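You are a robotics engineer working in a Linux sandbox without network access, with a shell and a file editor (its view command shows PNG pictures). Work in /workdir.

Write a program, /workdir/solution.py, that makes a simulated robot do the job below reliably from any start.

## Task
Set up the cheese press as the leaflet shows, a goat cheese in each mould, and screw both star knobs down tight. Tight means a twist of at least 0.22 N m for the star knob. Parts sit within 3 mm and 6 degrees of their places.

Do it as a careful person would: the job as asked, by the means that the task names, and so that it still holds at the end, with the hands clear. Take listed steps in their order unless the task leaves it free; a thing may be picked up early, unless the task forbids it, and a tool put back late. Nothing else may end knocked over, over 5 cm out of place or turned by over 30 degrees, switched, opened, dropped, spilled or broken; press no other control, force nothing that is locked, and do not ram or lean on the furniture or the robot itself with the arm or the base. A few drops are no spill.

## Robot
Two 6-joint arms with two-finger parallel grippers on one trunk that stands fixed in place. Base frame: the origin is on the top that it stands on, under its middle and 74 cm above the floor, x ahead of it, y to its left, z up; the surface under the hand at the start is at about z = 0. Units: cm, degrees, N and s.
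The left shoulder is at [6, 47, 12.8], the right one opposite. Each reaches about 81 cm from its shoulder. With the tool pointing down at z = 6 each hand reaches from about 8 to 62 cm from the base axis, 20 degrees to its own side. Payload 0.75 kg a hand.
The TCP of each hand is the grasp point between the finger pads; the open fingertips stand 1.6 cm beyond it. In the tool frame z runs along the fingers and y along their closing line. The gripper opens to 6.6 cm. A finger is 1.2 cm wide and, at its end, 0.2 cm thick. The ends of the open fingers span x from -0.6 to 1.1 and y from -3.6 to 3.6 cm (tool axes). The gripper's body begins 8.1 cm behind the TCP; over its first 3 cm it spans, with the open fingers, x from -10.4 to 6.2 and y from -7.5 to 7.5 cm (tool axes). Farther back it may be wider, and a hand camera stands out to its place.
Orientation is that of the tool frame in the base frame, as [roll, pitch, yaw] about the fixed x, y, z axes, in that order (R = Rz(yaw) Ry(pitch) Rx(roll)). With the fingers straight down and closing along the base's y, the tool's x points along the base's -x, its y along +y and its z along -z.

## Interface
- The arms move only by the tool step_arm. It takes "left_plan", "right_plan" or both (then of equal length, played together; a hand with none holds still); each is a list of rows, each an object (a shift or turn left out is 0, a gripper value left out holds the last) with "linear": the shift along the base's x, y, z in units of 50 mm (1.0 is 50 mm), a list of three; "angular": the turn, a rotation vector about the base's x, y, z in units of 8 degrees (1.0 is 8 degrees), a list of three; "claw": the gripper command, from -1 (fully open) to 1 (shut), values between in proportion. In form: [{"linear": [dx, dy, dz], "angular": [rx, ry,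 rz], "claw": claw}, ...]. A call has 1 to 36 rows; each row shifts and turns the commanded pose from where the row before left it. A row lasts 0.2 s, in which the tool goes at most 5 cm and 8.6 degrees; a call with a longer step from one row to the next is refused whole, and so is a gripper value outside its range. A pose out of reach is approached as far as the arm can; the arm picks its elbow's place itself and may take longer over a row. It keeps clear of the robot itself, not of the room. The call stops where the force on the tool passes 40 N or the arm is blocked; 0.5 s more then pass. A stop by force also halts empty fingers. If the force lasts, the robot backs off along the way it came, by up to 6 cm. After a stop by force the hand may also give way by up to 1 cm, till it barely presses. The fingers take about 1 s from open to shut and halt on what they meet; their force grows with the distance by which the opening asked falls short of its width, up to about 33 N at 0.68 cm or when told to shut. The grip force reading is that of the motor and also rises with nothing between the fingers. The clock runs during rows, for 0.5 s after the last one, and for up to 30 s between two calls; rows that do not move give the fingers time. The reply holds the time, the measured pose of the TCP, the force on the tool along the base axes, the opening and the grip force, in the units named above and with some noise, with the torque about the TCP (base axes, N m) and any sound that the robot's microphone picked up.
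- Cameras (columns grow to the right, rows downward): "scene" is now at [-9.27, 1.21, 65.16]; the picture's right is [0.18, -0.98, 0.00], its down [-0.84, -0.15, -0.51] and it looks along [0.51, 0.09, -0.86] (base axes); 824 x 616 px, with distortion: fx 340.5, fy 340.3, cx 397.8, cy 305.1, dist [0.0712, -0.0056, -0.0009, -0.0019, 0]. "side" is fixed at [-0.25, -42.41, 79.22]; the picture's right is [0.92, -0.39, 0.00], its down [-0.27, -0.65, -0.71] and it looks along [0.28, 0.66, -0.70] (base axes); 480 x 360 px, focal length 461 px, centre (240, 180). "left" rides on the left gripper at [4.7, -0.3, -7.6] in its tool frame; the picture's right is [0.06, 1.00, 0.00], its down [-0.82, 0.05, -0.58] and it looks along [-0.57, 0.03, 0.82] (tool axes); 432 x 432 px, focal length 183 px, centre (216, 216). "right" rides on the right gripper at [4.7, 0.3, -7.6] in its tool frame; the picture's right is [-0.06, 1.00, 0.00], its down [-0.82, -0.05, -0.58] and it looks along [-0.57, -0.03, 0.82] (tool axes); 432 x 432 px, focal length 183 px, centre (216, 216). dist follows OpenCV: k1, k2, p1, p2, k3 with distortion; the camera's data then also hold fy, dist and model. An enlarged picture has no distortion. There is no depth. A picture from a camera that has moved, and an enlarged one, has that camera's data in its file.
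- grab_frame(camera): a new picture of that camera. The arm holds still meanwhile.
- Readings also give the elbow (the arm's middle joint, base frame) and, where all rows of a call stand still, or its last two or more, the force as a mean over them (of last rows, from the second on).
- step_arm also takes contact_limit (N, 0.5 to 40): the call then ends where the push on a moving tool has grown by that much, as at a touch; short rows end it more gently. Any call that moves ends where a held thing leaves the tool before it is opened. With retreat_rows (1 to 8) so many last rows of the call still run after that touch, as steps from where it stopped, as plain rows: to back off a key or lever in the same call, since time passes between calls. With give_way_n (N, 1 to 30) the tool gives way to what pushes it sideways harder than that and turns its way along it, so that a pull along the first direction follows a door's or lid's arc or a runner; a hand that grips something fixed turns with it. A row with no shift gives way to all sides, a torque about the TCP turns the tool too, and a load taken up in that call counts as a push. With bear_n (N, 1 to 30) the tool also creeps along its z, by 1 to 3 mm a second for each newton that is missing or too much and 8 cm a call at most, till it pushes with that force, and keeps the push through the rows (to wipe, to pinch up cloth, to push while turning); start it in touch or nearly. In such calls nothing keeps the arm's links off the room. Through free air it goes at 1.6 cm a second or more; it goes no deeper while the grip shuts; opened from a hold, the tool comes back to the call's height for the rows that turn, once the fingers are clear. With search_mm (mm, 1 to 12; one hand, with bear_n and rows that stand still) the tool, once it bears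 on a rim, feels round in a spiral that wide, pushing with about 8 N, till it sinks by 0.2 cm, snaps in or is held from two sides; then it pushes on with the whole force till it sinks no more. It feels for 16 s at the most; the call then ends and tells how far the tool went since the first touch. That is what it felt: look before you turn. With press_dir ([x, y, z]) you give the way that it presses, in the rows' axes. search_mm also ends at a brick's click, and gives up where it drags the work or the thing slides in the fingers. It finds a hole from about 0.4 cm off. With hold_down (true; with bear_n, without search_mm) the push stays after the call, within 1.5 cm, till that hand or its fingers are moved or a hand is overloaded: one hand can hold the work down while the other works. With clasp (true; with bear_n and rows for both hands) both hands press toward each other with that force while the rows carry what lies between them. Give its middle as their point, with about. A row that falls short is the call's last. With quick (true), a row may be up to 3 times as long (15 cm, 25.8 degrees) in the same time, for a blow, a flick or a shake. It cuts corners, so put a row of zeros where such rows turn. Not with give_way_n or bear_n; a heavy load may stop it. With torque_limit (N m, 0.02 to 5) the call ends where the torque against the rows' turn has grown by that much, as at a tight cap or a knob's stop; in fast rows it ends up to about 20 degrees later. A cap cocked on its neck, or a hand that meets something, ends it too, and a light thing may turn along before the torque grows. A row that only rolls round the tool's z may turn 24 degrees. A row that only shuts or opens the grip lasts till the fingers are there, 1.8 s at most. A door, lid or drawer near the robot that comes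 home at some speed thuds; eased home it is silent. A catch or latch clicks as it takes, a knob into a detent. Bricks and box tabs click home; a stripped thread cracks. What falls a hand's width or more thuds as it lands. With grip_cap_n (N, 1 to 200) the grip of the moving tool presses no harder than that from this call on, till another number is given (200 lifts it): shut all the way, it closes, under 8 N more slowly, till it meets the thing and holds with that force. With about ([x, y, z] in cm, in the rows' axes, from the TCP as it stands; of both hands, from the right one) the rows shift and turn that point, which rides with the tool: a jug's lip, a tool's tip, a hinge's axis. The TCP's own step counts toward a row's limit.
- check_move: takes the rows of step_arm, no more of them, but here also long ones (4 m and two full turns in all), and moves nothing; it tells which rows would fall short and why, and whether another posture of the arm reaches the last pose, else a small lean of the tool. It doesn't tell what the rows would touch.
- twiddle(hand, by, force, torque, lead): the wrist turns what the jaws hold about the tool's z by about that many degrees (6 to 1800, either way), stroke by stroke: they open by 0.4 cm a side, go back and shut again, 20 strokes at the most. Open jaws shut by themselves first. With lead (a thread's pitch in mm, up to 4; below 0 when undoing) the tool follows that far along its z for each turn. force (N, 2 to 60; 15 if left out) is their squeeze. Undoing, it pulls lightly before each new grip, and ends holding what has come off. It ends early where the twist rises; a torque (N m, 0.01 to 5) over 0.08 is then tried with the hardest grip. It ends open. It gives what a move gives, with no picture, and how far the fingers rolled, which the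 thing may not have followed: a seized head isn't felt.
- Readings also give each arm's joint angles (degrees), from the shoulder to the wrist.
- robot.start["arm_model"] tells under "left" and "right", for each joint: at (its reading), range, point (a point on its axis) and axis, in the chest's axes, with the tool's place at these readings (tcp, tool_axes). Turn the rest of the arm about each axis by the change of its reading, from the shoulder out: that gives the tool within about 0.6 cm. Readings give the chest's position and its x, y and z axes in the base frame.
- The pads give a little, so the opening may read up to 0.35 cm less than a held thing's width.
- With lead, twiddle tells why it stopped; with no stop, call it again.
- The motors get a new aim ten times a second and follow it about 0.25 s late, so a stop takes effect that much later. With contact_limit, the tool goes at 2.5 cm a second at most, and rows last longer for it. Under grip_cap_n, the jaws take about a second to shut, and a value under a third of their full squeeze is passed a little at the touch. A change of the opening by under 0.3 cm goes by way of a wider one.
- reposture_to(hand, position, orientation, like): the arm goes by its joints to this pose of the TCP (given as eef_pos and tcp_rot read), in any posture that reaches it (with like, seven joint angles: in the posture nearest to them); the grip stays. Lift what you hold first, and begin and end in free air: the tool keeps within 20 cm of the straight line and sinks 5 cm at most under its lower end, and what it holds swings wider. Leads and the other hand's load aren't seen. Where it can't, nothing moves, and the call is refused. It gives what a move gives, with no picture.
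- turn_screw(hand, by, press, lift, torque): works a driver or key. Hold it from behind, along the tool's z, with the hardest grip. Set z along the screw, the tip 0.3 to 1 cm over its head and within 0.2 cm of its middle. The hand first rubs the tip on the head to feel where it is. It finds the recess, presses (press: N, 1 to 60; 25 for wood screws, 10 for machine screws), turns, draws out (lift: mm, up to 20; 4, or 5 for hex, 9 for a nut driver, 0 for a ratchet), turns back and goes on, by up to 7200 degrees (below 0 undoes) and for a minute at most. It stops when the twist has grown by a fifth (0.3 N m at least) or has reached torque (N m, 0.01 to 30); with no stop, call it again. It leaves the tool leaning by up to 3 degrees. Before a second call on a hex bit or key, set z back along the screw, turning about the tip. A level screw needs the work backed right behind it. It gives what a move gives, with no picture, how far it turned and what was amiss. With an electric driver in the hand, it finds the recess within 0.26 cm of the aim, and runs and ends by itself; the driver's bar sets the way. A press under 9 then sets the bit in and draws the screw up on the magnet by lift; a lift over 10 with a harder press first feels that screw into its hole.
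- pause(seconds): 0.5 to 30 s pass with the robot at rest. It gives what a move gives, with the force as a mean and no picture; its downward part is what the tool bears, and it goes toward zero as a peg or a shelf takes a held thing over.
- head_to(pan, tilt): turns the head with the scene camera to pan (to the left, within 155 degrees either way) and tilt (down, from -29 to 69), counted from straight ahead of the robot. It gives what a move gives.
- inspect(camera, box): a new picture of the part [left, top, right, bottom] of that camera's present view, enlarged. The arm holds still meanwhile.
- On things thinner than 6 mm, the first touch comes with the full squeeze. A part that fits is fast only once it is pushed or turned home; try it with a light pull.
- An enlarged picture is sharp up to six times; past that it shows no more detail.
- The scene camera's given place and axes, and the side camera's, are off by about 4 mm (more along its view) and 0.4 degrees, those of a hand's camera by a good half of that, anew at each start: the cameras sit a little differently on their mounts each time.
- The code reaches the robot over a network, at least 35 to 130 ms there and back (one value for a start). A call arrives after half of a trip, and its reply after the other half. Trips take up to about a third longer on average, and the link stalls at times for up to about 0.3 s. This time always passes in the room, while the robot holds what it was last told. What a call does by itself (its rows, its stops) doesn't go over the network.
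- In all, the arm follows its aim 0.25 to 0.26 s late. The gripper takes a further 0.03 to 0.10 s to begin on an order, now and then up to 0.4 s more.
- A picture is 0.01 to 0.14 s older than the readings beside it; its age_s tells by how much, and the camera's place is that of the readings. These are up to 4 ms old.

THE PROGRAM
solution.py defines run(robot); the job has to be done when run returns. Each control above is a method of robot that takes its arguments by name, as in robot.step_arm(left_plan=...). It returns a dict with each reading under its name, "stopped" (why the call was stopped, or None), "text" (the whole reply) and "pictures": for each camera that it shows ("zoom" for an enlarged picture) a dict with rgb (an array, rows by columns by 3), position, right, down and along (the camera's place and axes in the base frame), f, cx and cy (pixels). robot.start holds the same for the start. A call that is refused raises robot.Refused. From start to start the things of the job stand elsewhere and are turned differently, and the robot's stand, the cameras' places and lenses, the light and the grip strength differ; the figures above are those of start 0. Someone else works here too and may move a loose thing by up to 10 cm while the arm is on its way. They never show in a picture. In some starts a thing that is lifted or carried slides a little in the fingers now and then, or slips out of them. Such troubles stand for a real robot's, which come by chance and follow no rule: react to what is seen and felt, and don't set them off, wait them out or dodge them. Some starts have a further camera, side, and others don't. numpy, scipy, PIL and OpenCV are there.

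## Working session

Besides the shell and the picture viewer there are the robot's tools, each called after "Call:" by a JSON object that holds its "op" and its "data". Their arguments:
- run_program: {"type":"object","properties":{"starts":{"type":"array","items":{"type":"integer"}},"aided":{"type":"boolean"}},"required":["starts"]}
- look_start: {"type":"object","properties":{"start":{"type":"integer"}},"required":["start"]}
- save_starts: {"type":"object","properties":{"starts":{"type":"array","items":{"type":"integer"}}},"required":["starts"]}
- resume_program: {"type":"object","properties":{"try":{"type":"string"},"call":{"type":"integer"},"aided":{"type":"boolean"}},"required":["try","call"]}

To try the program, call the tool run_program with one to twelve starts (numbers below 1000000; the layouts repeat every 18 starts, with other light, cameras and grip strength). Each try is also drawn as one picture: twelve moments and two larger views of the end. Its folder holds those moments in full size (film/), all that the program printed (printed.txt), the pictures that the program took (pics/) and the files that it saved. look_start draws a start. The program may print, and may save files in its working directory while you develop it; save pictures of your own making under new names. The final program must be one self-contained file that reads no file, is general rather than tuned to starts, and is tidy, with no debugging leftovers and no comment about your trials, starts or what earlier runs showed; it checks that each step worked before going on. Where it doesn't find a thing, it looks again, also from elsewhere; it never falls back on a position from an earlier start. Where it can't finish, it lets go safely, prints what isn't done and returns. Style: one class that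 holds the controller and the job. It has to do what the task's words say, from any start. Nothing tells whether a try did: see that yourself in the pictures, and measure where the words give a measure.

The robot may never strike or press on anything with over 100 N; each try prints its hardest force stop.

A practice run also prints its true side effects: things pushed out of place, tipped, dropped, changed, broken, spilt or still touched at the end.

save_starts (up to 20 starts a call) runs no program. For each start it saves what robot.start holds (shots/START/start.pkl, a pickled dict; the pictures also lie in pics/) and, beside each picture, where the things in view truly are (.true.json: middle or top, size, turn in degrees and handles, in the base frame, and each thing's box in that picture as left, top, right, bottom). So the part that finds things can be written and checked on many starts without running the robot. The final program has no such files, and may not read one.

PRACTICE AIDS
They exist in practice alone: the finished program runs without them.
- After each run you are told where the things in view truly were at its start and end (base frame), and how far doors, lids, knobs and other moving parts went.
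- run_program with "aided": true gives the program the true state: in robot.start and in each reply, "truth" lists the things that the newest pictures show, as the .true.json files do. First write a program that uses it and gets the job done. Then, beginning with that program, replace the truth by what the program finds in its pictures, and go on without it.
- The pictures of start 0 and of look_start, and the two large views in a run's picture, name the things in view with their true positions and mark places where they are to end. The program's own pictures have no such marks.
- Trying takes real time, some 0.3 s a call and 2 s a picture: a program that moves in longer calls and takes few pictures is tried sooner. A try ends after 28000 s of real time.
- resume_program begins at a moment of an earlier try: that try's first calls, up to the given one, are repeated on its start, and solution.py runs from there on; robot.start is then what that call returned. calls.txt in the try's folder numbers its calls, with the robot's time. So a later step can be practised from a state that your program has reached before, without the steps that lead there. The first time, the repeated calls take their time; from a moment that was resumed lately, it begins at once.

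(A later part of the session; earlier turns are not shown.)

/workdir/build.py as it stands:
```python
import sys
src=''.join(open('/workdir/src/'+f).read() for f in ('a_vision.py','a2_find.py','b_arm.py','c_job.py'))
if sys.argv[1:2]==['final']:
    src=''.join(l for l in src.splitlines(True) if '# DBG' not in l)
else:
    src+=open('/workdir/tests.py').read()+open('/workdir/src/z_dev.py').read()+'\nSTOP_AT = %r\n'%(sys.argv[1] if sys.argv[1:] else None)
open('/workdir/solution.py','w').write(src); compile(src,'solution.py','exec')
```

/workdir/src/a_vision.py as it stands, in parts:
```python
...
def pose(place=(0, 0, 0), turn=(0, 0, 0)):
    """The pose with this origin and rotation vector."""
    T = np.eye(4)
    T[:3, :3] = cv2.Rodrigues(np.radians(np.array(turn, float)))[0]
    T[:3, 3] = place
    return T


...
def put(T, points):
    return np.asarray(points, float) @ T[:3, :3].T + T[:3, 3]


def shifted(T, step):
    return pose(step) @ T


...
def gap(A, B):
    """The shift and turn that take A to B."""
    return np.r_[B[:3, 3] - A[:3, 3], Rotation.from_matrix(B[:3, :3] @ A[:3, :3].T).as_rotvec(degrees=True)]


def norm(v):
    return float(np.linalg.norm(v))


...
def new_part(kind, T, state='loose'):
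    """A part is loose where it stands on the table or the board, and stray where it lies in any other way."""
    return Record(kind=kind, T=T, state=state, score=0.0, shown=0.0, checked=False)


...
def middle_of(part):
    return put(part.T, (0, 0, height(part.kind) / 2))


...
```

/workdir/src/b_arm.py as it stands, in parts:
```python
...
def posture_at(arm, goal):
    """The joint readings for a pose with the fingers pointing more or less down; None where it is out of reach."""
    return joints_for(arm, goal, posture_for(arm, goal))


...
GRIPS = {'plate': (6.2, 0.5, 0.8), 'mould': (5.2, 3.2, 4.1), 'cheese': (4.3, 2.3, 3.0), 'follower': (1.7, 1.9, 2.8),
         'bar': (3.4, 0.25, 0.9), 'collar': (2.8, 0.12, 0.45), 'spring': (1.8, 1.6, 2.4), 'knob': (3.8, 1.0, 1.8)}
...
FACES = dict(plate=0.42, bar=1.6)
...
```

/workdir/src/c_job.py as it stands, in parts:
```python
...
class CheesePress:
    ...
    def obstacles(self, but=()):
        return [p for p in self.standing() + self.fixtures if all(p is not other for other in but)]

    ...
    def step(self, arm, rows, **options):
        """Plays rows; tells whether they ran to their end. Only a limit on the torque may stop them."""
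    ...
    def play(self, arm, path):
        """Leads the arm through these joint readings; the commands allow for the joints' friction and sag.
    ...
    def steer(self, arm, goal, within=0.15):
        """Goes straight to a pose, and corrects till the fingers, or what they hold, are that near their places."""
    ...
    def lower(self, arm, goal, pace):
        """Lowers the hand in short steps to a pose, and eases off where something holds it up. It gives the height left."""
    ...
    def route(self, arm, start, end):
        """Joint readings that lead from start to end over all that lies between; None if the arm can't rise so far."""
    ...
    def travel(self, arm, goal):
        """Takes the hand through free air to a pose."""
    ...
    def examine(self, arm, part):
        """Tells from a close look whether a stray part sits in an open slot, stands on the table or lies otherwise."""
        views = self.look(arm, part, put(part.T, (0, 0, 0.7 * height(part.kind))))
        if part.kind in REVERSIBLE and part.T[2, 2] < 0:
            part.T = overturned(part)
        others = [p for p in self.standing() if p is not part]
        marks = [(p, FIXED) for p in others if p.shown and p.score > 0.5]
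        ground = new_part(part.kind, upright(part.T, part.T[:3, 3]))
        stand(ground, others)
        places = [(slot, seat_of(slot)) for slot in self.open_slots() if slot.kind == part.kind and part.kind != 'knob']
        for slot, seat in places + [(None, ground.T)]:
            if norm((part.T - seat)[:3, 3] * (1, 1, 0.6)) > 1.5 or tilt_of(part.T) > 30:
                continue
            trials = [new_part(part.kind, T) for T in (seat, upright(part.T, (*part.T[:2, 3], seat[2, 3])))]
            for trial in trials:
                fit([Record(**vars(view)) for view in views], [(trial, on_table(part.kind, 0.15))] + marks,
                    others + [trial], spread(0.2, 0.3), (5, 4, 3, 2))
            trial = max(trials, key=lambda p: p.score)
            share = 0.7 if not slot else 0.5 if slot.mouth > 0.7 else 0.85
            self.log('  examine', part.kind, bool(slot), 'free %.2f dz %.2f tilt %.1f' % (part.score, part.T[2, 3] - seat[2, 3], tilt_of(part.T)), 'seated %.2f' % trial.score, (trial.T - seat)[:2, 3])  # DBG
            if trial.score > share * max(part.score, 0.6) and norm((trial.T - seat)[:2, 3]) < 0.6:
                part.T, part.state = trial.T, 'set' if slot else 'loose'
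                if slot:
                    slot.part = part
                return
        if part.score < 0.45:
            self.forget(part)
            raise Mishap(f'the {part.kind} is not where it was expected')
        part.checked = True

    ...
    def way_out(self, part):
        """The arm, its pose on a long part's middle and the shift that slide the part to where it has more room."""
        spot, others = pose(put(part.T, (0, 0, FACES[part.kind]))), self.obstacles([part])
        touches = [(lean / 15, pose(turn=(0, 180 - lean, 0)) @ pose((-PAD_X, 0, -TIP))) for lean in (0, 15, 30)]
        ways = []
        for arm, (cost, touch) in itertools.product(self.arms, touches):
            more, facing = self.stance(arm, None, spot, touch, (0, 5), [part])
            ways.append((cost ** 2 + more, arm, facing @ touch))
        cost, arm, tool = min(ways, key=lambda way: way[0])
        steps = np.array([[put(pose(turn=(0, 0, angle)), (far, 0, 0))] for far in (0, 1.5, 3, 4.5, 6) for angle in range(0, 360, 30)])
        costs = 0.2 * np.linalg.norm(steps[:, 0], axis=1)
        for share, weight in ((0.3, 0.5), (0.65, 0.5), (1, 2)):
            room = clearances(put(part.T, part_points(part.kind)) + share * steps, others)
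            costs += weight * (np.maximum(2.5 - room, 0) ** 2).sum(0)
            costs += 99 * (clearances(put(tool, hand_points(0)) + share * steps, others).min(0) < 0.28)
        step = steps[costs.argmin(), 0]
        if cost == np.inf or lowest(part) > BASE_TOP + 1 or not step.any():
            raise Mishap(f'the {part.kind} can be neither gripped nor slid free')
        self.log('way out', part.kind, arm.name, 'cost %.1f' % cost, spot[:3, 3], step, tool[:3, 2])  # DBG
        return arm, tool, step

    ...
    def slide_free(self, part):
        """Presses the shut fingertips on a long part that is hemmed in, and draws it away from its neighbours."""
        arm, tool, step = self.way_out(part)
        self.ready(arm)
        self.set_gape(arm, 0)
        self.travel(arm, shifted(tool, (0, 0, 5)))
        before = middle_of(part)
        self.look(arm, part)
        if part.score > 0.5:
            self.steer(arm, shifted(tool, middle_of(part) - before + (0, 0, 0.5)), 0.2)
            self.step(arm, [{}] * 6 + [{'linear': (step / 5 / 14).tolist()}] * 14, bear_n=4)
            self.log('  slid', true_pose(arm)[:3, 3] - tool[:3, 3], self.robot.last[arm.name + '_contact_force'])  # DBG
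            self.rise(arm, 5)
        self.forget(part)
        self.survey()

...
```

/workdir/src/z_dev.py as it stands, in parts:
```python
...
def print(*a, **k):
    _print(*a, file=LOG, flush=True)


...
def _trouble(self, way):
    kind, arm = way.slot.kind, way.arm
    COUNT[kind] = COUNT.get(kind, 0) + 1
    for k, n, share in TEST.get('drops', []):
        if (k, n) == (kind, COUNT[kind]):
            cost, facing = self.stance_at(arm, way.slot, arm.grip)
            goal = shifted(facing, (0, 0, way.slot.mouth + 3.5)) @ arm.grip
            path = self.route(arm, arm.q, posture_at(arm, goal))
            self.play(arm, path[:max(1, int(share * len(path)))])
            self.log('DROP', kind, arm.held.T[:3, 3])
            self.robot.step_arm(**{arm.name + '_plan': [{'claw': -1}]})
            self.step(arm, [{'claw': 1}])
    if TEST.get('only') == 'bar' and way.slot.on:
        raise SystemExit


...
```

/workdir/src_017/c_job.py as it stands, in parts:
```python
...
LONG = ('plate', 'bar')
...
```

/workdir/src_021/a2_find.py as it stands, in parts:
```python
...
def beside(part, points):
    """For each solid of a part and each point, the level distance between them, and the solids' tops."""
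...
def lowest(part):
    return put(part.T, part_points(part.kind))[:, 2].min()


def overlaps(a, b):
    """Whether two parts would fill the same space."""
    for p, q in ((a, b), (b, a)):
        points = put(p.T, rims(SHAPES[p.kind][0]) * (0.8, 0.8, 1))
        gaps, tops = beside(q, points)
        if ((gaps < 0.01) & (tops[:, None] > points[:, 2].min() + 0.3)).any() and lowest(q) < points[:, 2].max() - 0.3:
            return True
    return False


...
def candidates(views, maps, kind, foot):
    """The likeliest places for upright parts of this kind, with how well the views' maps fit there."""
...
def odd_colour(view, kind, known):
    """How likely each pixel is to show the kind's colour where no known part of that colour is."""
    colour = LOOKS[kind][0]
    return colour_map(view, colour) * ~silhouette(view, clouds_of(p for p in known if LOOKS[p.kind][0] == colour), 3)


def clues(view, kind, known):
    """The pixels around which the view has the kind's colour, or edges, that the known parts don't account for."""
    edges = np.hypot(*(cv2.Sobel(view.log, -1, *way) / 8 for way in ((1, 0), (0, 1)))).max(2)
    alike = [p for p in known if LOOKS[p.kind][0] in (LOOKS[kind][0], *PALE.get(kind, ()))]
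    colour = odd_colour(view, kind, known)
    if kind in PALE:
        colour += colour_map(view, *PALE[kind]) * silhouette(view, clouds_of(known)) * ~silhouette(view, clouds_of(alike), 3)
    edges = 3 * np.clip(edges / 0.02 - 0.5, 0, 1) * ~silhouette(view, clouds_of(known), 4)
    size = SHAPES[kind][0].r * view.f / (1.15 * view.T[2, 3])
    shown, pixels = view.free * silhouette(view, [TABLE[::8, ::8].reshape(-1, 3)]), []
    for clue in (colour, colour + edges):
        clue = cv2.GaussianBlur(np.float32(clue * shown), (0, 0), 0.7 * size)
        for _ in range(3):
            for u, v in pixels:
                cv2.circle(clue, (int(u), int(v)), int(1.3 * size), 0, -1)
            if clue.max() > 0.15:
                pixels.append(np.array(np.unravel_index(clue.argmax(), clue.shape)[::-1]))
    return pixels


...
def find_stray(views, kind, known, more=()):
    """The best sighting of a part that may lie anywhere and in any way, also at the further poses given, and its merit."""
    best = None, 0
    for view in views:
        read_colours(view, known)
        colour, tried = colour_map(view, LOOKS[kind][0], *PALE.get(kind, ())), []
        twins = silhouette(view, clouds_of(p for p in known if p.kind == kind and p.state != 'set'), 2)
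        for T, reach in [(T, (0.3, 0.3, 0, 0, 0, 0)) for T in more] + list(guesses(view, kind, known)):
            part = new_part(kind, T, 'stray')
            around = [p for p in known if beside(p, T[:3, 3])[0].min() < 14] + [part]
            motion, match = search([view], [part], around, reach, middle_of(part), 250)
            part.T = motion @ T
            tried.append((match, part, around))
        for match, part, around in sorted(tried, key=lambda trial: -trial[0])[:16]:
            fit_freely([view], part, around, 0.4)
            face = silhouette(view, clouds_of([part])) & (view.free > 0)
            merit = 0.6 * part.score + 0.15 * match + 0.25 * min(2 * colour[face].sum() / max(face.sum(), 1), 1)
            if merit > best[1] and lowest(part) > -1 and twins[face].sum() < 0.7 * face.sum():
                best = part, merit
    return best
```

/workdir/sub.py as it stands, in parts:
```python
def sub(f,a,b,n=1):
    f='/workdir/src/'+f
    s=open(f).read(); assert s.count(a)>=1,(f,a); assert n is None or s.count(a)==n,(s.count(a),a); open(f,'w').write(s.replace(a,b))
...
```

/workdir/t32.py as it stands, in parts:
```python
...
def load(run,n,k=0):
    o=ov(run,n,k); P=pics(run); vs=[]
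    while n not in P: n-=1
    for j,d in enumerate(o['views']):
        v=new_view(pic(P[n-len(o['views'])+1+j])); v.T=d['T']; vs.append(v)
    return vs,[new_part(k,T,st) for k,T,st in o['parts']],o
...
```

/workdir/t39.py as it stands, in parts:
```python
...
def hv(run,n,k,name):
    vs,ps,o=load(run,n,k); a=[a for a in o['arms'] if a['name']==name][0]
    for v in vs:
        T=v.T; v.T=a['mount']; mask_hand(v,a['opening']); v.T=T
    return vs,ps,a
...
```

View /workdir/pics/a.png

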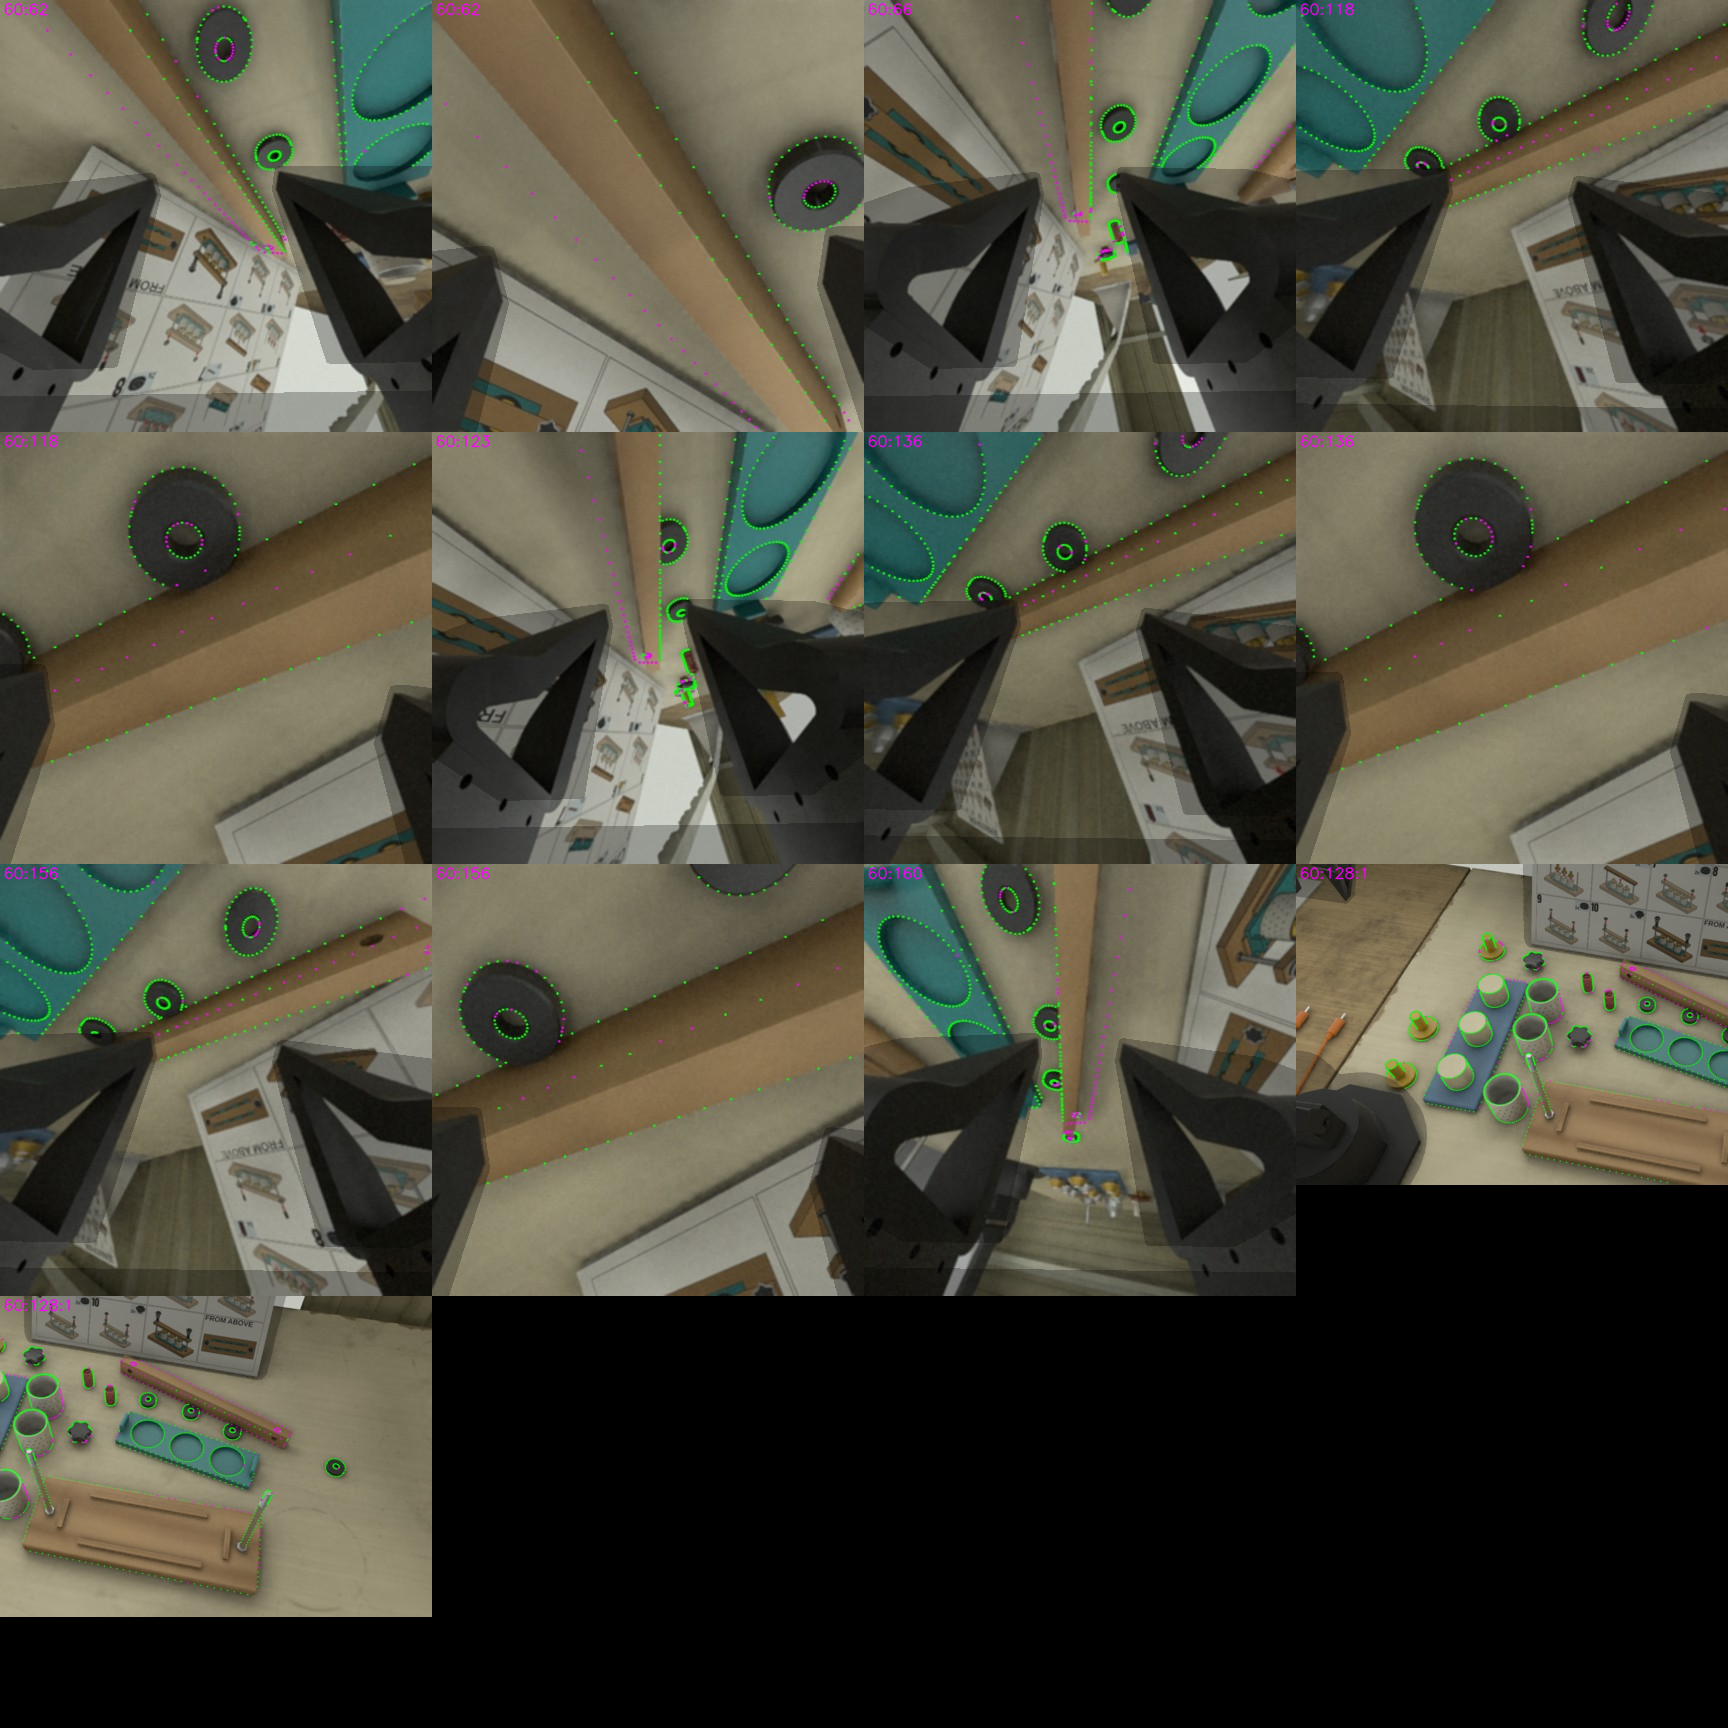

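```bash
cd /workdir && grep -n -E "FACES|REVERSIBLE|^LONG|^SYMMETRY|BASE_TOP" src/*.py | cut -c1-200; sed -n 75,150p src/a_vision.py; sed -n 1,30p src/z_dev.py; sed -n 60,92p src/z_dev.py
```

```text
src/a2_find.py:13:LOOKS = {'base': ('wood', BASE_TOP), 'plate': ('teal', 1), 'bar': ('wood', 1.2), 'board': ('blue', 1),
src/a_vision.py:109:BASE_TOP, ROD_X, ROD_TOP, POCKET_X, OPEN = 2.35, 13.5, 18.6, 6.6, 6.6
src/a_vision.py:112:    'base': [block(16, 5.5, 0, BASE_TOP, bevel=0.28, creases=False)]
src/a_vision.py:138:LONG, ON_ROD, REVERSIBLE = ('plate', 'bar'), ('collar', 'spring', 'knob'), ('cheese', 'bar', 'collar', 'spring')
src/a_vision.py:139:SYMMETRY = {'base': 180, 'plate': 180, 'bar': 180, 'board': 180, 'knob': 60}
src/b_arm.py:208:FACES = dict(plate=0.42, bar=1.6)
src/c_job.py:530:        if part.kind in REVERSIBLE and part.T[2, 2] < 0:
src/c_job.py:628:        poses = [(p, p.T) for p in parts] + [(p, overturned(p)) for p in parts if p.kind in REVERSIBLE and tilt_of(p.T) > 60]
src/c_job.py:678:        spot, others = pose(put(part.T, (0, 0, FACES[part.kind]))), self.obstacles([part])
src/c_job.py:692:        if cost == np.inf or lowest(part) > BASE_TOP + 1 or not step.any():
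    along /= np.linalg.norm(along, axis=1, keepdims=True)
    fields = dict(bore=0, sign=1, lines=True, feet=True, creases=True, solid=True, weight=1.0)
    return Record(rim=rim, out=along[:, ::-1] * [1, -1], z0=z0, z1=z1, inset=0.29 * bevel, **{**fields, **more})


def disc(r, z0, z1, x=0.0, bevel=0.0, lobe=0.0, **more):
    a = np.linspace(0, 2 * np.pi, 72 if lobe else int(np.clip(24 * r, 24, 56)), endpoint=False)
    radius = r + lobe * np.cos(6 * a)
    rim = np.c_[x + radius * np.cos(a), radius * np.sin(a)]
    return prism(rim, z0, z1, bevel, **{'x': x, 'r': r, 'half': None, 'lines': not lobe, **more})


def block(hx, hy, z0, z1, x=0.0, bevel=0.0, **more):
    u = np.linspace(-1, 1, max(5, int(2.2 * hx)) + 2)[1:-1] * hx
    v = np.linspace(-1, 1, max(5, int(3.0 * hy)) + 2)[1:-1] * hy
    sides = [np.c_[u, 0 * u - hy], np.c_[0 * v + hx, v], np.c_[-u, 0 * u + hy], np.c_[0 * v - hx, -v]]
    solid = prism(np.vstack(sides) + [x, 0], z0, z1, bevel, x=x, r=None, half=(hx, hy), lines=False, **more)
    solid.out = np.vstack([np.tile(n, (len(s), 1)) for s, n in zip(sides, [(0, -1), (1, 0), (0, 1), (-1, 0)])])
    return solid


def ring(r, z, x=0.0, **more):
    """The rim of a hole or a face: an edge without a solid."""
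    return disc(r, z, z, x, solid=False, lines=False, feet=False, **{'sign': 0, **more})


def flat(corners, z):
    """A chain of edges at the height z, drawn with its solid on the left."""
    sides = [np.linspace(a, b, int(3 * norm(np.subtract(b, a))) + 9)[1:-1] for a, b in zip(corners, corners[1:])]
    chain = prism(np.vstack(sides), z, z, 0, x=0, r=None, solid=False, lines=False, feet=False)
    chain.out = np.vstack([np.tile((s[1] - s[0])[::-1] * [1, -1] / norm(s[1] - s[0]), (len(s), 1)) for s in sides])
    return chain


BASE_TOP, ROD_X, ROD_TOP, POCKET_X, OPEN = 2.35, 13.5, 18.6, 6.6, 6.6
STAIRS = [*range(13), 14, 16, 19, 23, 28]
SHAPES = {
    'base': [block(16, 5.5, 0, BASE_TOP, bevel=0.28, creases=False)]
    + [disc(0.385, 3.0, 16.2, s * ROD_X, sign=0, feet=False, creases=False, weight=0.3) for s in (-1, 1)]
    + [disc(0.385, 16.2, ROD_TOP - 0.1, s * ROD_X, sign=0, feet=False, creases=False) for s in (-1, 1)],
    'plate': [block(11, 3.1, 0, 1.08)] + [ring(2.66, 1.08, k * POCKET_X) for k in (-1, 0, 1)]
    + [block(0.25, 1.4, 1.0, 3.0, s * 10.75, bevel=0.1, feet=False, weight=0.0) for s in (-1, 1)],
    'mould': [disc(2.6, 0, 5.6, bore=2.4, sign=0, bevel=0.05, creases=False), ring(2.37, 5.6, sign=1)],
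    'cheese': [disc(2.15, 0, 3.8, bevel=0.2, sign=0)],
    'follower': [disc(2.25, 0, 0.75, bevel=0.15, creases=False), disc(0.85, 0.75, 4, bevel=0.1, feet=False, sign=0, weight=0.4)],
    'bar': [block(15.5, 1.7, 0, 1.56)] + [ring(0.46, 1.56, s * ROD_X, weight=1.6) for s in (-1, 1)],
    'collar': [disc(1.39, 0, 0.75, bevel=0.05, creases=False), ring(0.45, 0.75)],
    'spring': [disc(0.88, 0, 3.5, bevel=0.15, creases=False), ring(0.58, 3.4)],
    'knob': [disc(1.75, 1.35, 2.22, lobe=0.19, bevel=0.1, creases=False), disc(0.8, 0, 1.3, weight=0.0)],
    'board': [block(12.5, 4.28, 0, 1.12, bevel=0.3, creases=False)],
    'turret': [disc(11, 0, 2.5, weight=0.0), disc(6.5, 2.5, 16, weight=0.0)],
    'trunk': [disc(5, 0, 4, weight=0.0), disc(2.5, 4, 13, weight=0.0)],
    'leaflet': [block(10, 22, 0, z1, 9.7 + 0.5 * z0, weight=0.0) for z0, z1 in zip(STAIRS, STAIRS[1:])],
    'sheet': [flat([(12, 21), (0, 21), (0, -21), (12, -21)], 0)],
    'fingers': [flat([(1.25, 0.35), (0.85, 1.55), (-0.2, 1.55), (-0.9, -3.1)], s * OPEN / 2) for s in (-1, 1)],
}
# The mix of log red, green and blue in which a part stands out, and the contrast that makes a clear edge.
TINTS = {
    'base': ((1, -0.6, -0.4), 0.10), 'bar': ((1, -0.6, -0.4), 0.10), 'plate': ((-1, 0.8, 0.2), 0.25),
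    'mould': ((-0.3, -0.4, -0.3), 0.12), 'cheese': ((1, 0.3, -1), 0.2), 'follower': ((0.4, 0.6, -1), 0.3),
    'collar': ((-0.4, -0.4, -0.2), 0.2), 'knob': ((-0.4, -0.4, -0.2), 0.2), 'spring': ((1, -1, 0), 0.3),
    'board': ((-1, 0, 1), 0.3), 'sheet': ((-0.3, 0.3, 0.7), 0.1), 'fingers': ((-0.4, -0.4, -0.2), 0.3),
}
LONG, ON_ROD, REVERSIBLE = ('plate', 'bar'), ('collar', 'spring', 'knob'), ('cheese', 'bar', 'collar', 'spring')
SYMMETRY = {'base': 180, 'plate': 180, 'bar': 180, 'board': 180, 'knob': 60}


def new_part(kind, T, state='loose'):
    """A part is loose where it stands on the table or the board, and stray where it lies in any other way."""
    return Record(kind=kind, T=T, state=state, score=0.0, shown=0.0, checked=False)


def height(kind):
    return max(s.z1 for s in SHAPES[kind])




# ---- development only
import pickle, glob, os, traceback, time
LOG = open('log.txt', 'w')
_print = print


def print(*a, **k):
    _print(*a, file=LOG, flush=True)


np.set_printoptions(precision=2, suppress=True, linewidth=200)


class Counter:
    def __init__(self, robot):
        self._r, self.n, self.last, self.start, self.Refused = robot, 0, robot.start, robot.start, robot.Refused
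        self.truth = {}

    def __getattr__(self, name):
        f = getattr(self._r, name)

        def call(**kw):
            self.n += 1
            r = f(**kw)
            if 'clock' in r:
                self.last = r
            if name in ('twiddle',) or r.get('stopped') or 'ound' in r.get('text', ''):
                print('     <%d %s: %s>' % (self.n, name, ' | '.join(l for l in r['text'].split('\n') if not l.startswith(('left_', 'right_', 'chest', 'head', 'clock', 'left j', 'right j')))))


def _key(r):
    return '%.1f_%.2f_%.2f' % (r['clock'], r['left_eef_pos'][0], r['right_eef_pos'][0])


def _checkpoint(self, tag):
    self.note(self.robot.pause(seconds=0.5))
    os.makedirs('ck', exist_ok=True)
    pickle.dump((self.robot.n, self.robot.last['clock'], self.robot.last['left_eef_pos'] + self.robot.last['right_eef_pos'], {k: v for k, v in vars(self).items() if k not in ('robot', 'head')}, self.head and (self.head.T, self.head.f, self.head.centre, self.head.free.shape)), open('ck/%04d.pkl' % self.robot.n, 'wb'))
    self.log('======== checkpoint', tag)
    if TEST.get('slide') and not COUNT.get('slid'):
        COUNT['slid'] = 1
        way_out = self.way_out
        self.way_out = lambda part: (*way_out(part)[:2], np.array(TEST['slide'][1], float))
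        part = [p for p in self.parts if p.kind == TEST['slide'][0]][0]
        try:
            self.slide_free(part)
        finally:
            del self.way_out
    if tag in (STOP_AT, TEST.get('stop')) or self.robot.last['clock'] > TEST.get('limit', 9e9):
        raise SystemExit


def _record(self, arm, *a):
    with open('plays.pkl', 'ab') as f:
        pickle.dump((self.robot.n, arm.name, *a, arm.q, play_of(arm, arm.q), arm.held and arm.held.kind, self.robot.last[arm.name + '_contact_force']), f)


TEST = TESTS.get(int(os.getcwd().split('start')[-1]) if 'start' in os.getcwd() else -1, {})
COUNT = {}
```

```bash
cd /workdir && sed -n 130,256p src/b_arm.py
```

```text
    return (np.linspace(points[4], points[2], 12)[:8, None] + [(-2, 0, -3), (2, 0, -3), (0, -2, -3), (0, 2, -3)]).reshape(-1, 3)


# ---------------------------------------------------------------- the hand and the room that it needs

TIP, PAD_X = 1.55, 0.3
# Cross-sections of a finger in the tool frame: z, least and greatest x, thickness.
FINGER = np.array([(-7.4, -2.3, 2.9, 2.6), (-5.5, -2.3, 2.9, 2.6), (-3.4, -1.2, 2.7, 1.9), (-1.0, -0.7, 1.7, 1.1),
                   (TIP, -0.25, 0.9, 0.22)])


def slab(x0, x1, y, front, back):
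    """Points on the front and back of a box in the tool frame."""
    return [(u, v, z) for z, pitch in ((front, 1), (back, 2.5)) for u in np.linspace(x0, x1, int((x1 - x0) / pitch) + 2)
            for v in np.linspace(-y, y, int(2 * y / pitch) + 2)]


BODY = np.array(slab(-3.3, 3.3, 3.9, -7.4, -11) + slab(-2.45, 2.45, 7.4, -7.4, -11) + slab(3.4, 6.3, 0.99, -6.6, -9)
                + slab(-11.2, -3.3, 2.45, -9.3, -15) + slab(-2.9, 2.9, 2.9, -15, -20))


def finger_points(opening, side, z):
    x0, x1, thick = (np.interp(z, FINGER[:, 0], column) for column in FINGER[:, 1:].T)
    return np.vstack([np.c_[x, side * (opening / 2 + y), z] for x in (x0, (x0 + x1) / 2, x1) for y in (0 * thick, thick)])


def hand_points(opening):
    z = np.linspace(FINGER[0, 0], TIP, 12)
    return np.vstack([BODY, finger_points(opening, -1, z), finger_points(opening, 1, z)])


def mask_hand(view, opening):
    """Marks what the fingers and their rail cover in a view whose world is the tool's frame."""
    rail = np.array([(-6, y, z) for z in (-5.6, -7.3) for y in (-15, 15)])
    cover(view, [rail] + [finger_points(opening, side, FINGER[1:, 0]) for side in (-1, 1)])


def mask_arm(view, arm):
    """Marks what an arm covers."""
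    joints, cube = chain(arm, arm.q)[2][[1, 2, 4]], np.array(list(itertools.product((-3, 3), repeat=3)))
    links = [np.vstack([a + cube, b + cube]) for a, b in zip(joints, joints[1:])]
    cover(view, links + [put(true_pose(arm), hand_points(arm.opening))])


def clearances(points, parts):
    """For each solid of the parts and each set of points, how far they are apart. Height above counts threefold."""
    rows = [np.full(len(points), np.inf)]
    for part in parts:
        gaps, tops = beside(part, points)
        room = np.hypot(np.maximum(gaps, 0), 3 * np.maximum(points[..., 2] - tops[:, None, None], 0)).min(2)
        rows.append(room.min(0) if part.kind == 'leaflet' else room)
    return np.vstack(rows)


def lifts(points, parts, margin):
    """By how much each set of points has to rise to pass over the table and the parts."""
    need = 1.0 - points[..., 2]
    for part in parts:
        gaps, tops = beside(part, points)
        need = np.maximum(need, np.where(gaps < margin, tops[:, None, None] + 1.4 - points[..., 2], 0).max(0))
    return np.maximum(need.max(1), 0)


def arch(heights):
    """The lowest curve without dips that lies over these heights."""
    n = len(heights)
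    curve = np.array(heights, float)
    for i in range(n):
        for j in range(i + 2, n):
            curve[i:j + 1] = np.maximum(curve[i:j + 1], np.linspace(heights[i], heights[j], j - i + 1))
    return curve


# For each kind: its width between the pads, and the heights above its foot of the fingertips and of the pinch.
GRIPS = {'plate': (6.2, 0.5, 0.8), 'mould': (5.2, 3.2, 4.1), 'cheese': (4.3, 2.3, 3.0), 'follower': (1.7, 1.9, 2.8),
         'bar': (3.4, 0.25, 0.9), 'collar': (2.8, 0.12, 0.45), 'spring': (1.8, 1.6, 2.4), 'knob': (3.8, 1.0, 1.8)}
SQUEEZE = dict(plate=25, mould=14, cheese=5, follower=20, bar=33, collar=20, spring=14, knob=33)
# The height of a long part's upper face at its middle.
FACES = dict(plate=0.42, bar=1.6)
# The tilt from which a part safely falls upright.
RIGHTS_FROM = dict(plate=0, mould=22, cheese=25, follower=35, bar=0, collar=40, spring=12, knob=8)


def fingertips(tool, kind):
    """The corners of the fingertips of a hand that is shut on a part."""
    return put(tool, [(x, y * GRIPS[kind][0] / 2, TIP) for x in FINGER[-1, 1:3] for y in (-1, 1)])


def gape_for(kind):
    return min(GRIPS[kind][0] + (0.9 if kind == 'bar' else 1.4), OPEN)


def grip_of(kind, lean, side=0):
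    """The tool's pose in the frame of a part that it holds, leaning about the closing line and sideways."""
    _, tips, pinch = GRIPS[kind]
    pad = 0 if kind == 'knob' else PAD_X + 0.4 * (lean > 0)
    T = pose((0, 0, pinch), (side, 0, 0)) @ pose(turn=(0, 180 + lean, 0)) @ pose((-pad, 0, pinch - tips - TIP))
    return shifted(T, (0, 0, tips - fingertips(T, kind)[:, 2].min()))


def waist_grip(kind, lean):
    """A slanting grip across the middle of a round part, with which the hand can stand it up."""
    waist = GRIPS[kind][2] if kind in ('follower', 'knob') else height(kind) / 2
    return pose((0, 0, waist), (0, 180 + lean, 0)) @ pose((-PAD_X, 0, min(GRIPS[kind][0] / 4, 0.9) - TIP))


def grips_for(kind, on_table, lying):
    """The grips that suit a part, each with a cost."""
    leans = {'knob': (0, -10, -20) if on_table else (0,), 'bar': (0, -8, -16, -24, -32)}.get(kind, (0, -10, -20, -30, 15, 22))
    sides = (0, -5, 5, -9, 9) if kind == 'bar' else (0,)
    grips = [((lean / 15) ** 2 + (side / 10) ** 2, grip_of(kind, lean, side)) for lean in leans for side in sides]
    if lying and on_table and kind not in LONG:
        grips += [(2, waist_grip(kind, way * lean)) for way in (-1, 1) for lean in (42, 50, 58, 66, 78)]
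    return grips


def tipped(kind, grip):
    """The pose in which a part is set on the table: on its edge, where the hand would else lean too far."""
    lean = np.degrees(np.arctan2(-grip[0, 2], -grip[2, 2]))
    over = np.clip(lean - np.clip(lean, -32, 32), -RIGHTS_FROM[kind], RIGHTS_FROM[kind])
    part = new_part(kind, pose(turn=(0, -over, 0)))
    return shifted(part.T, (0, 0, -lowest(part)))


def askew(grip):
    """Whether a held part lies off the axis that the wrist rolls about."""
    return norm(grip[:2, 3]) > 0.3 or tilt_of(grip) < 174
```

```bash
cd /workdir && cp -r src src_022 && python3 - <<'E'
from sub import *
sub('a2_find.py','''def overlaps(a, b):''','''def sunken(part, others):
    """Whether a part would lie inside the table, the base or the board."""
    middle = middle_of(part)
    floors = [beside(p, middle) for p in others if p.kind in ('base', 'board')]
    return lowest(part) < -1 or any(gaps[0] < 0.01 and middle[2] < tops[0] for gaps, tops in floors)


def overlaps(a, b):''')
sub('a2_find.py','''        colour = odd_colour(view, kind, known)
        for foot in (0.5, 2.8, 5.6, 11):
            for part, _ in candidates([view], [colour], kind, foot):
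                for tilt in itertools.product((-20, 0, 20), (-14, -7, 0, 7, 14), [0]):
                    yield part.T @ pose(turn=tilt), (1.5, 1.5, 0, 0, 0, 4)
        return''','''        colour = odd_colour(view, kind, known)
        lies = [pose(turn=tilt) for tilt in itertools.product((-20, 0, 20), (-14, -7, 0, 7, 14), [0])]
        lies += [pose((0, 0.8 * side, 1.2), (90 * side, 0, 0)) for side in (-1, 1) if kind == 'bar']
        for foot in (0.5, 2.8, 5.6, 11):
            for (part, _), lie in itertools.product(candidates([view], [colour], kind, foot), lies):
                yield part.T @ lie, (1.5, 1.5, 0, 0, 0, 4)
        return''')
sub('a2_find.py','''            part = new_part(kind, T, 'stray')
            around =''','''            part = new_part(kind, T, 'stray')
            if kind not in LONG and sunken(part, known):
                continue
            around =''')
sub('a2_find.py','''merit > best[1] and lowest(part) > -1 and twins''','''merit > best[1] and not sunken(part, known) and twins''')
sub('c_job.py','''            if trial.score > share * max(part.score, 0.6) and norm((trial.T - seat)[:2, 3]) < 0.6:
''','''            perched = share == 0.85 and part.T[2, 3] > seat[2, 3] + 0.3
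            if trial.score > share * max(part.score, 0.6) and norm((trial.T - seat)[:2, 3]) < 0.6 and not perched:
''')
sub('c_job.py','''            share = 0.7 if not slot else 0.5 if slot.mouth > 0.7 else 0.85
''','''            shallow = slot and slot.mouth < 0.7
            share = 0.85 if shallow else 0.5 if slot else 0.7
''')
sub('c_job.py','perched = share == 0.85 and','perched = shallow and')
sub('c_job.py','''        """The arm, its pose on a long part's middle and the shift that slide the part to where it has more room."""
        spot, others = pose(put(part.T, (0, 0, FACES[part.kind]))), self.obstacles([part])
''','''        """The arm, its pose on a long part's middle and the shift that bring the part, flat, to where it has more room."""
        on_edge, others = abs(part.T[2, 2]) < 0.5, self.obstacles([part])
        spot = pose(middle_of(part) + (0, 0, GRIPS[part.kind][0] / 2) if on_edge else put(part.T, (0, 0, FACES[part.kind])))
''')
sub('c_job.py','''        costs = 0.2 * np.linalg.norm(steps[:, 0], axis=1)
''','''        costs = 0.2 * np.linalg.norm(steps[:, 0], axis=1) + 99 * on_edge * (np.abs(steps[:, 0] @ part.T[:3, 2]) < 4)
''')
sub('c_job.py','''        """Presses the shut fingertips on a long part that is hemmed in, and draws it away from its neighbours."""''','''        """Presses the shut fingertips on a long part that is hemmed in or on edge, and draws it free."""''')
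sub('c_job.py','''            self.steer(arm, shifted(tool, middle_of(part) - before + (0, 0, 0.5)), 0.2)
            self.step(arm, [{}] * 6 + [{'linear': (step / 5 / 14).tolist()}] * 14, bear_n=4)
''','''            tool = shifted(tool, middle_of(part) - before + (0, 0, 0.3))
            self.steer(arm, shifted(tool, (0, 0, 3)), 0.15)
            if self.lower(arm, tool, 0.6) < 0.6:
                self.step(arm, [{}] * 6 + [{'linear': (step / 5 / 14).tolist()}] * 14, bear_n=4)
''')
E
grep -n "mouth" src/c_job.py | head -8
cat > t44.py <<'E'
from t39 import *
for run,n,k,kind,name in [('022_start66',42,1,'knob',None),('022_start66',46,0,'knob','left'),('022_start66',50,0,'knob','left'),('022_start60',49,1,'bar',None),('022_start60',128,1,'bar',None),('022_start60',57,0,'bar','right'),('022_start60',118,0,'bar','left'),('022_start60',136,0,'bar','left'),('022_start60',66,0,'bar','right')]:
    try:
        vs,ps,a=hv(run,n,k,name) if name else load(run,n,k)
    except Exception as e: print(run,n,e); continue
    known=[p for p in ps if p.state!='stray']
    t=time.time(); part,merit=find_stray(vs,kind,known)
    print(run,n,round(merit,2),middle_of(part),part.T[:3,2],round(part.score,2),'%.1f s'%(time.time()-t))
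E
python3 build.py; cat dbg.py | head -12; python3 t44.py
```

```text
25:def new_slot(kind, on, T, mouth=0.0, drop=0.1):
26:    """A place for a part, on another one or on the table. It is entered at the height mouth, and let go at drop."""
27:    return Record(kind=kind, on=on, T=T, mouth=mouth, drop=drop, part=None, turns=0.0, stops=0)
56:    return max(slot.drop, 0.2 - fingertips(grip, slot.kind)[:, 2].min() + slot.mouth * (slot.kind == 'cheese'))
374:            seats = [shifted(seat_of(s), (0, 0, z)) for s in self.open_slots() if s.kind == kind for z in (0, s.mouth)]
545:            shallow = slot and slot.mouth < 0.7
622:        cost, facing = self.stance(arm, kind, seat, tip @ grip, (drop_for(slot, grip), slot.mouth + 3.5), but)
738:        place = over_seat(slot, turn, slot.mouth + 2) @ pose((2, 0, 0)) if on_rod else over_seat(slot, turn, slot.mouth + 3.3)
import sys; sys.path.insert(0,'/workdir/src')
import numpy as np, cv2
exec(open("/workdir/src/a_vision.py").read()); exec(open("/workdir/src/a2_find.py").read()); exec(open("/workdir/src/b_arm.py").read())
np.set_printoptions(precision=2,suppress=True,linewidth=170)
NAMES={'press base':'base','drain plate':'plate','cheese mould':'mould','goat cheese':'cheese','follower':'follower','press bar':'bar','spring collar':'collar','spring':'spring','star knob':'knob'}
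def truth_parts(things):
    return [new_part(NAMES[t['name']],pose((t['centre'][0],t['centre'][1],t['foot_top_z'][0]),(0,0,t['yaw']))) for t in things]
def overlay(view,parts,others=None,k=1,gamma=0.8):
    im=np.clip((view.rgb/255)**gamma*255,0,255).astype(np.uint8)
    im[view.free==0]//=2
    if k!=1: im=cv2.resize(im,None,fx=k,fy=k,interpolation=cv2.INTER_CUBIC)
    for p in parts:
022_start66 42 0.81 [ 8.91 48.09  2.03] [-0.31  0.95 -0.01] 0.77 6.2 s
022_start66 46 0.84 [18.88 -5.76  3.61] [0.32 0.66 0.68] 0.83 3.1 s
022_start66 50 0.89 [18.93 -5.9   3.56] [0.28 0.7  0.65] 0.9 6.4 s
022_start60 49 1.0 [43.64  0.68  1.58] [-0.98  0.21 -0.01] 1.0 16.6 s
022_start60 128 1.0 [41.44  1.32  1.57] [ 0.94 -0.34  0.01] 1.0 16.3 s
022_start60 57 1.0 [43.66  1.14  1.76] [ 0.98 -0.2   0.01] 1.0 4.6 s
022_start60 118 1.0 [43.7   7.95  1.77] [-0.94  0.34 -0.01] 1.0 9.8 s
022_start60 136 1.0 [40.95  0.22  1.77] [ 0.94 -0.34  0.01] 1.0 8.6 s
022_start60 66 0.95 [43.89  1.89  1.74] [ 0.98 -0.21  0.  ] 0.93 3.9 s
```

```bash
cd /workdir && python3 - <<'E'
from sub import *
sub('z_dev.py','''            path = self.route(arm, arm.q, posture_at(arm, goal))
            self.play(arm, path[:max(1, int(share * len(path)))])
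''','''            if isinstance(share, tuple):
                B = self.slots[0].part.T
                B = B @ pose(turn=(0, 0, 180 * (B[0, 1] < 0)))
                T = B @ pose(share[:3], (0, 0, share[3]))
                T = min((T, T @ pose(turn=(0, 0, 180))), key=lambda T: norm(gap(T, arm.held.T)[3:]))
                self.travel(arm, shifted(T, (0, 0, 3)) @ arm.grip)
                self.steer(arm, T @ arm.grip, 0.3)
            else:
                path = self.route(arm, arm.q, posture_at(arm, goal)) or [arm.q]
                self.play(arm, path[:max(1, int(share * len(path)))])
''')
E
cat > tests.py <<'E'
TESTS={60:dict(only='bar',limit=330),
}
E
python3 build.py; grep checkpoint runs/022_start60/log.txt | head -5; grep -E "^ *(48|49|50|51) " runs/022_start60/calls.txt | cut -c1-150
```

```text
  11   17 ======== checkpoint bar
  50   91 ======== checkpoint bar
  63  122 ======== checkpoint bar
  72  156 ======== checkpoint bar
  80  172 ======== checkpoint bar
48 73.2 s inspect
49 73.3 s inspect
50 91.1 s pause
51 92.2 s step_arm
```

Call:
{"op": "resume_program", "data": {"try": "022_start60", "call": 50}}

```text
start 60: the program ran to its end; ended at 190 s after 54 calls; force stops 0; side effects: cp bar is still touched; picture: runs/023_start60/film.png
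truly, at the start (base frame, cm): press base middle [17.4, 5.9, 9.4], turned -89.0 degrees; drain plate middle [32.9, 2.2, 1.5], turned -100.0 degrees; cheese mould middle [18.2, 26.3, 2.8], turned -87.0 degrees; goat cheese middle [20.6, 35.1, 3.1], turned -88.0 degrees; follower middle [19.4, 44.6, 2.0], turned -109.0 degrees; cheese mould middle [29.2, 26.1, 2.8], turned -84.0 degrees; goat cheese middle [28.6, 35.4, 3.1], turned -88.0 degrees; follower middle [28.5, 45.4, 2.0], turned -113.0 degrees; cheese mould middle [36.5, 26.6, 2.8], turned -90.0 degrees; goat cheese middle [36.6, 35.6, 3.1], turned -88.0 degrees; follower middle [47.6, 41.1, 2.0], turned -103.0 degrees; press bar middle [46.1, -0.6, 0.8], turned -90.0 degrees; spring collar middle [34.5, -20.8, 0.4], turned -65.0 degrees; spring collar middle [40.9, 2.5, 0.4], turned -90.0 degrees; spring middle [40.5, 15.4, 1.8], turned -94.0 degrees; spring collar middle [40.8, -5.4, 0.4], turned -88.0 degrees
truly, at the end (base frame, cm): press base middle [17.4, 5.9, 9.4], turned -89.0 degrees; drain plate middle [32.9, 2.2, 1.5], turned -100.0 degrees; cheese mould middle [18.2, 26.3, 2.8], turned -87.0 degrees; goat cheese middle [20.6, 35.1, 3.1], turned -88.0 degrees; follower middle [19.4, 44.6, 2.0], turned -109.0 degrees; cheese mould middle [29.2, 26.1, 2.8], turned -84.0 degrees; goat cheese middle [28.6, 35.4, 3.1], turned -88.0 degrees; follower middle [28.5, 45.4, 2.0], turned -113.0 degrees; cheese mould middle [36.5, 26.6, 2.8], turned -90.0 degrees; goat cheese middle [36.6, 35.6, 3.1], turned -88.0 degrees; follower middle [47.6, 41.1, 2.0], turned -103.0 degrees; press bar middle [45.6, -0.4, 3.0], turned -100.0 degrees; spring collar middle [34.5, -20.8, 0.4], turned -65.0 degrees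; spring collar middle [40.9, 2.5, 0.4], turned -90.0 degrees; spring middle [39.8, 16.4, 1.8], turned -15.0 degrees; spring collar middle [39.7, -5.1, 0.4], turned -93.0 degrees
```

```bash
cd /workdir && cut -c1-200 runs/023_start60/log.txt | grep -v -E "lower" | tail -50; cat runs/023_start60/printed.txt | tail
```

```text
  78  151     via 7 135 False
  78  151     via 7 135 False
  78  151     via 7 180 False
  78  151     via 7 180 False
  78  151     via 7 225 False
  78  151     via 7 225 False
  78  151     via 7 270 False
  78  151     via 7 270 False
  78  151     via 7 315 False
  78  151     via 7 315 False
  78  151     via 14 0 False
  78  151     via 14 0 False
  78  151     via 14 45 False
  78  151     via 14 45 False
  78  151     via 14 90 False
  78  151     via 14 90 False
  78  151     via 14 135 False
  78  151     via 14 135 False
  78  151     via 14 180 False
  78  151     via 14 180 False
  78  151     via 14 225 False
  78  151     via 14 225 False
  78  151     via 14 270 False
  78  151     via 14 270 False
  78  151     via 14 315 False
  78  151     via 14 315 False
  78  151 MISHAP no way is free for the left arm
Trouble: no way is free for the left arm.
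  80  157     via 7 0 False
  80  157     via 7 0 False
  80  157     via 7 45 False
  80  157     via 7 45 False
  80  157     via 7 90 False
  80  157     via 7 90 False
  80  157     via 7 135 False
  80  157     via 7 135 False
  80  157     via 7 180 True
  84  168    press [-0.   -0.    0.    0.    0.   -0.01] [ 0.01 -0.   -0.01  0.01  0.01 -0.  ] 0.98 0.82
  84  168 survey {} bas(16.8,6.0):0.82 pla(32.2,2.2):0.98 boa(28.2,35.3):0.64 mou(28.7,26.0):0.93 mou(17.7,26.3):0.83 mou(35.9,26.5):0.81 che(28.2,35.4):0.97 che(36.2,35.5):0.98 che(20.2,35.2):0.96 fo
  85  170 ======== checkpoint bar
  85  170 plan bar loose right cost 3.6 [44.84 -0.42] yaw 80 [ 0.41 -0.08 -0.91] 
  87  178     steer 0 miss 0.20
  88  178    look right [-0.02  0.    0.    0.05  0.1   0.01] [0.91] [ 0.11  0.19  0.    0.    0.   -0.09] *bar:0.97 col:1.00 col:1.00 kno:0.63 spr:0.95 pla:1.00
  89  179     steer 1 miss 0.10
  91  179    look right [ 0.02  0.03 -0.05  0.09 -0.04  0.06] [0.84] [-0.04 -0.03  0.    0.    0.    0.02] *bar:0.98 col:0.96 col:1.00 kno:0.69 spr:1.00
  95  183     steer 4 miss 0.09
 100  187     steer 1 miss 0.10
 101  188   gripped bar 3.44 21.0
 104  189     in hand [ 0.05 -0.05 -0.03 -0.15 -0.39 -0.13] 0.98 111
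END 104 189.3
```

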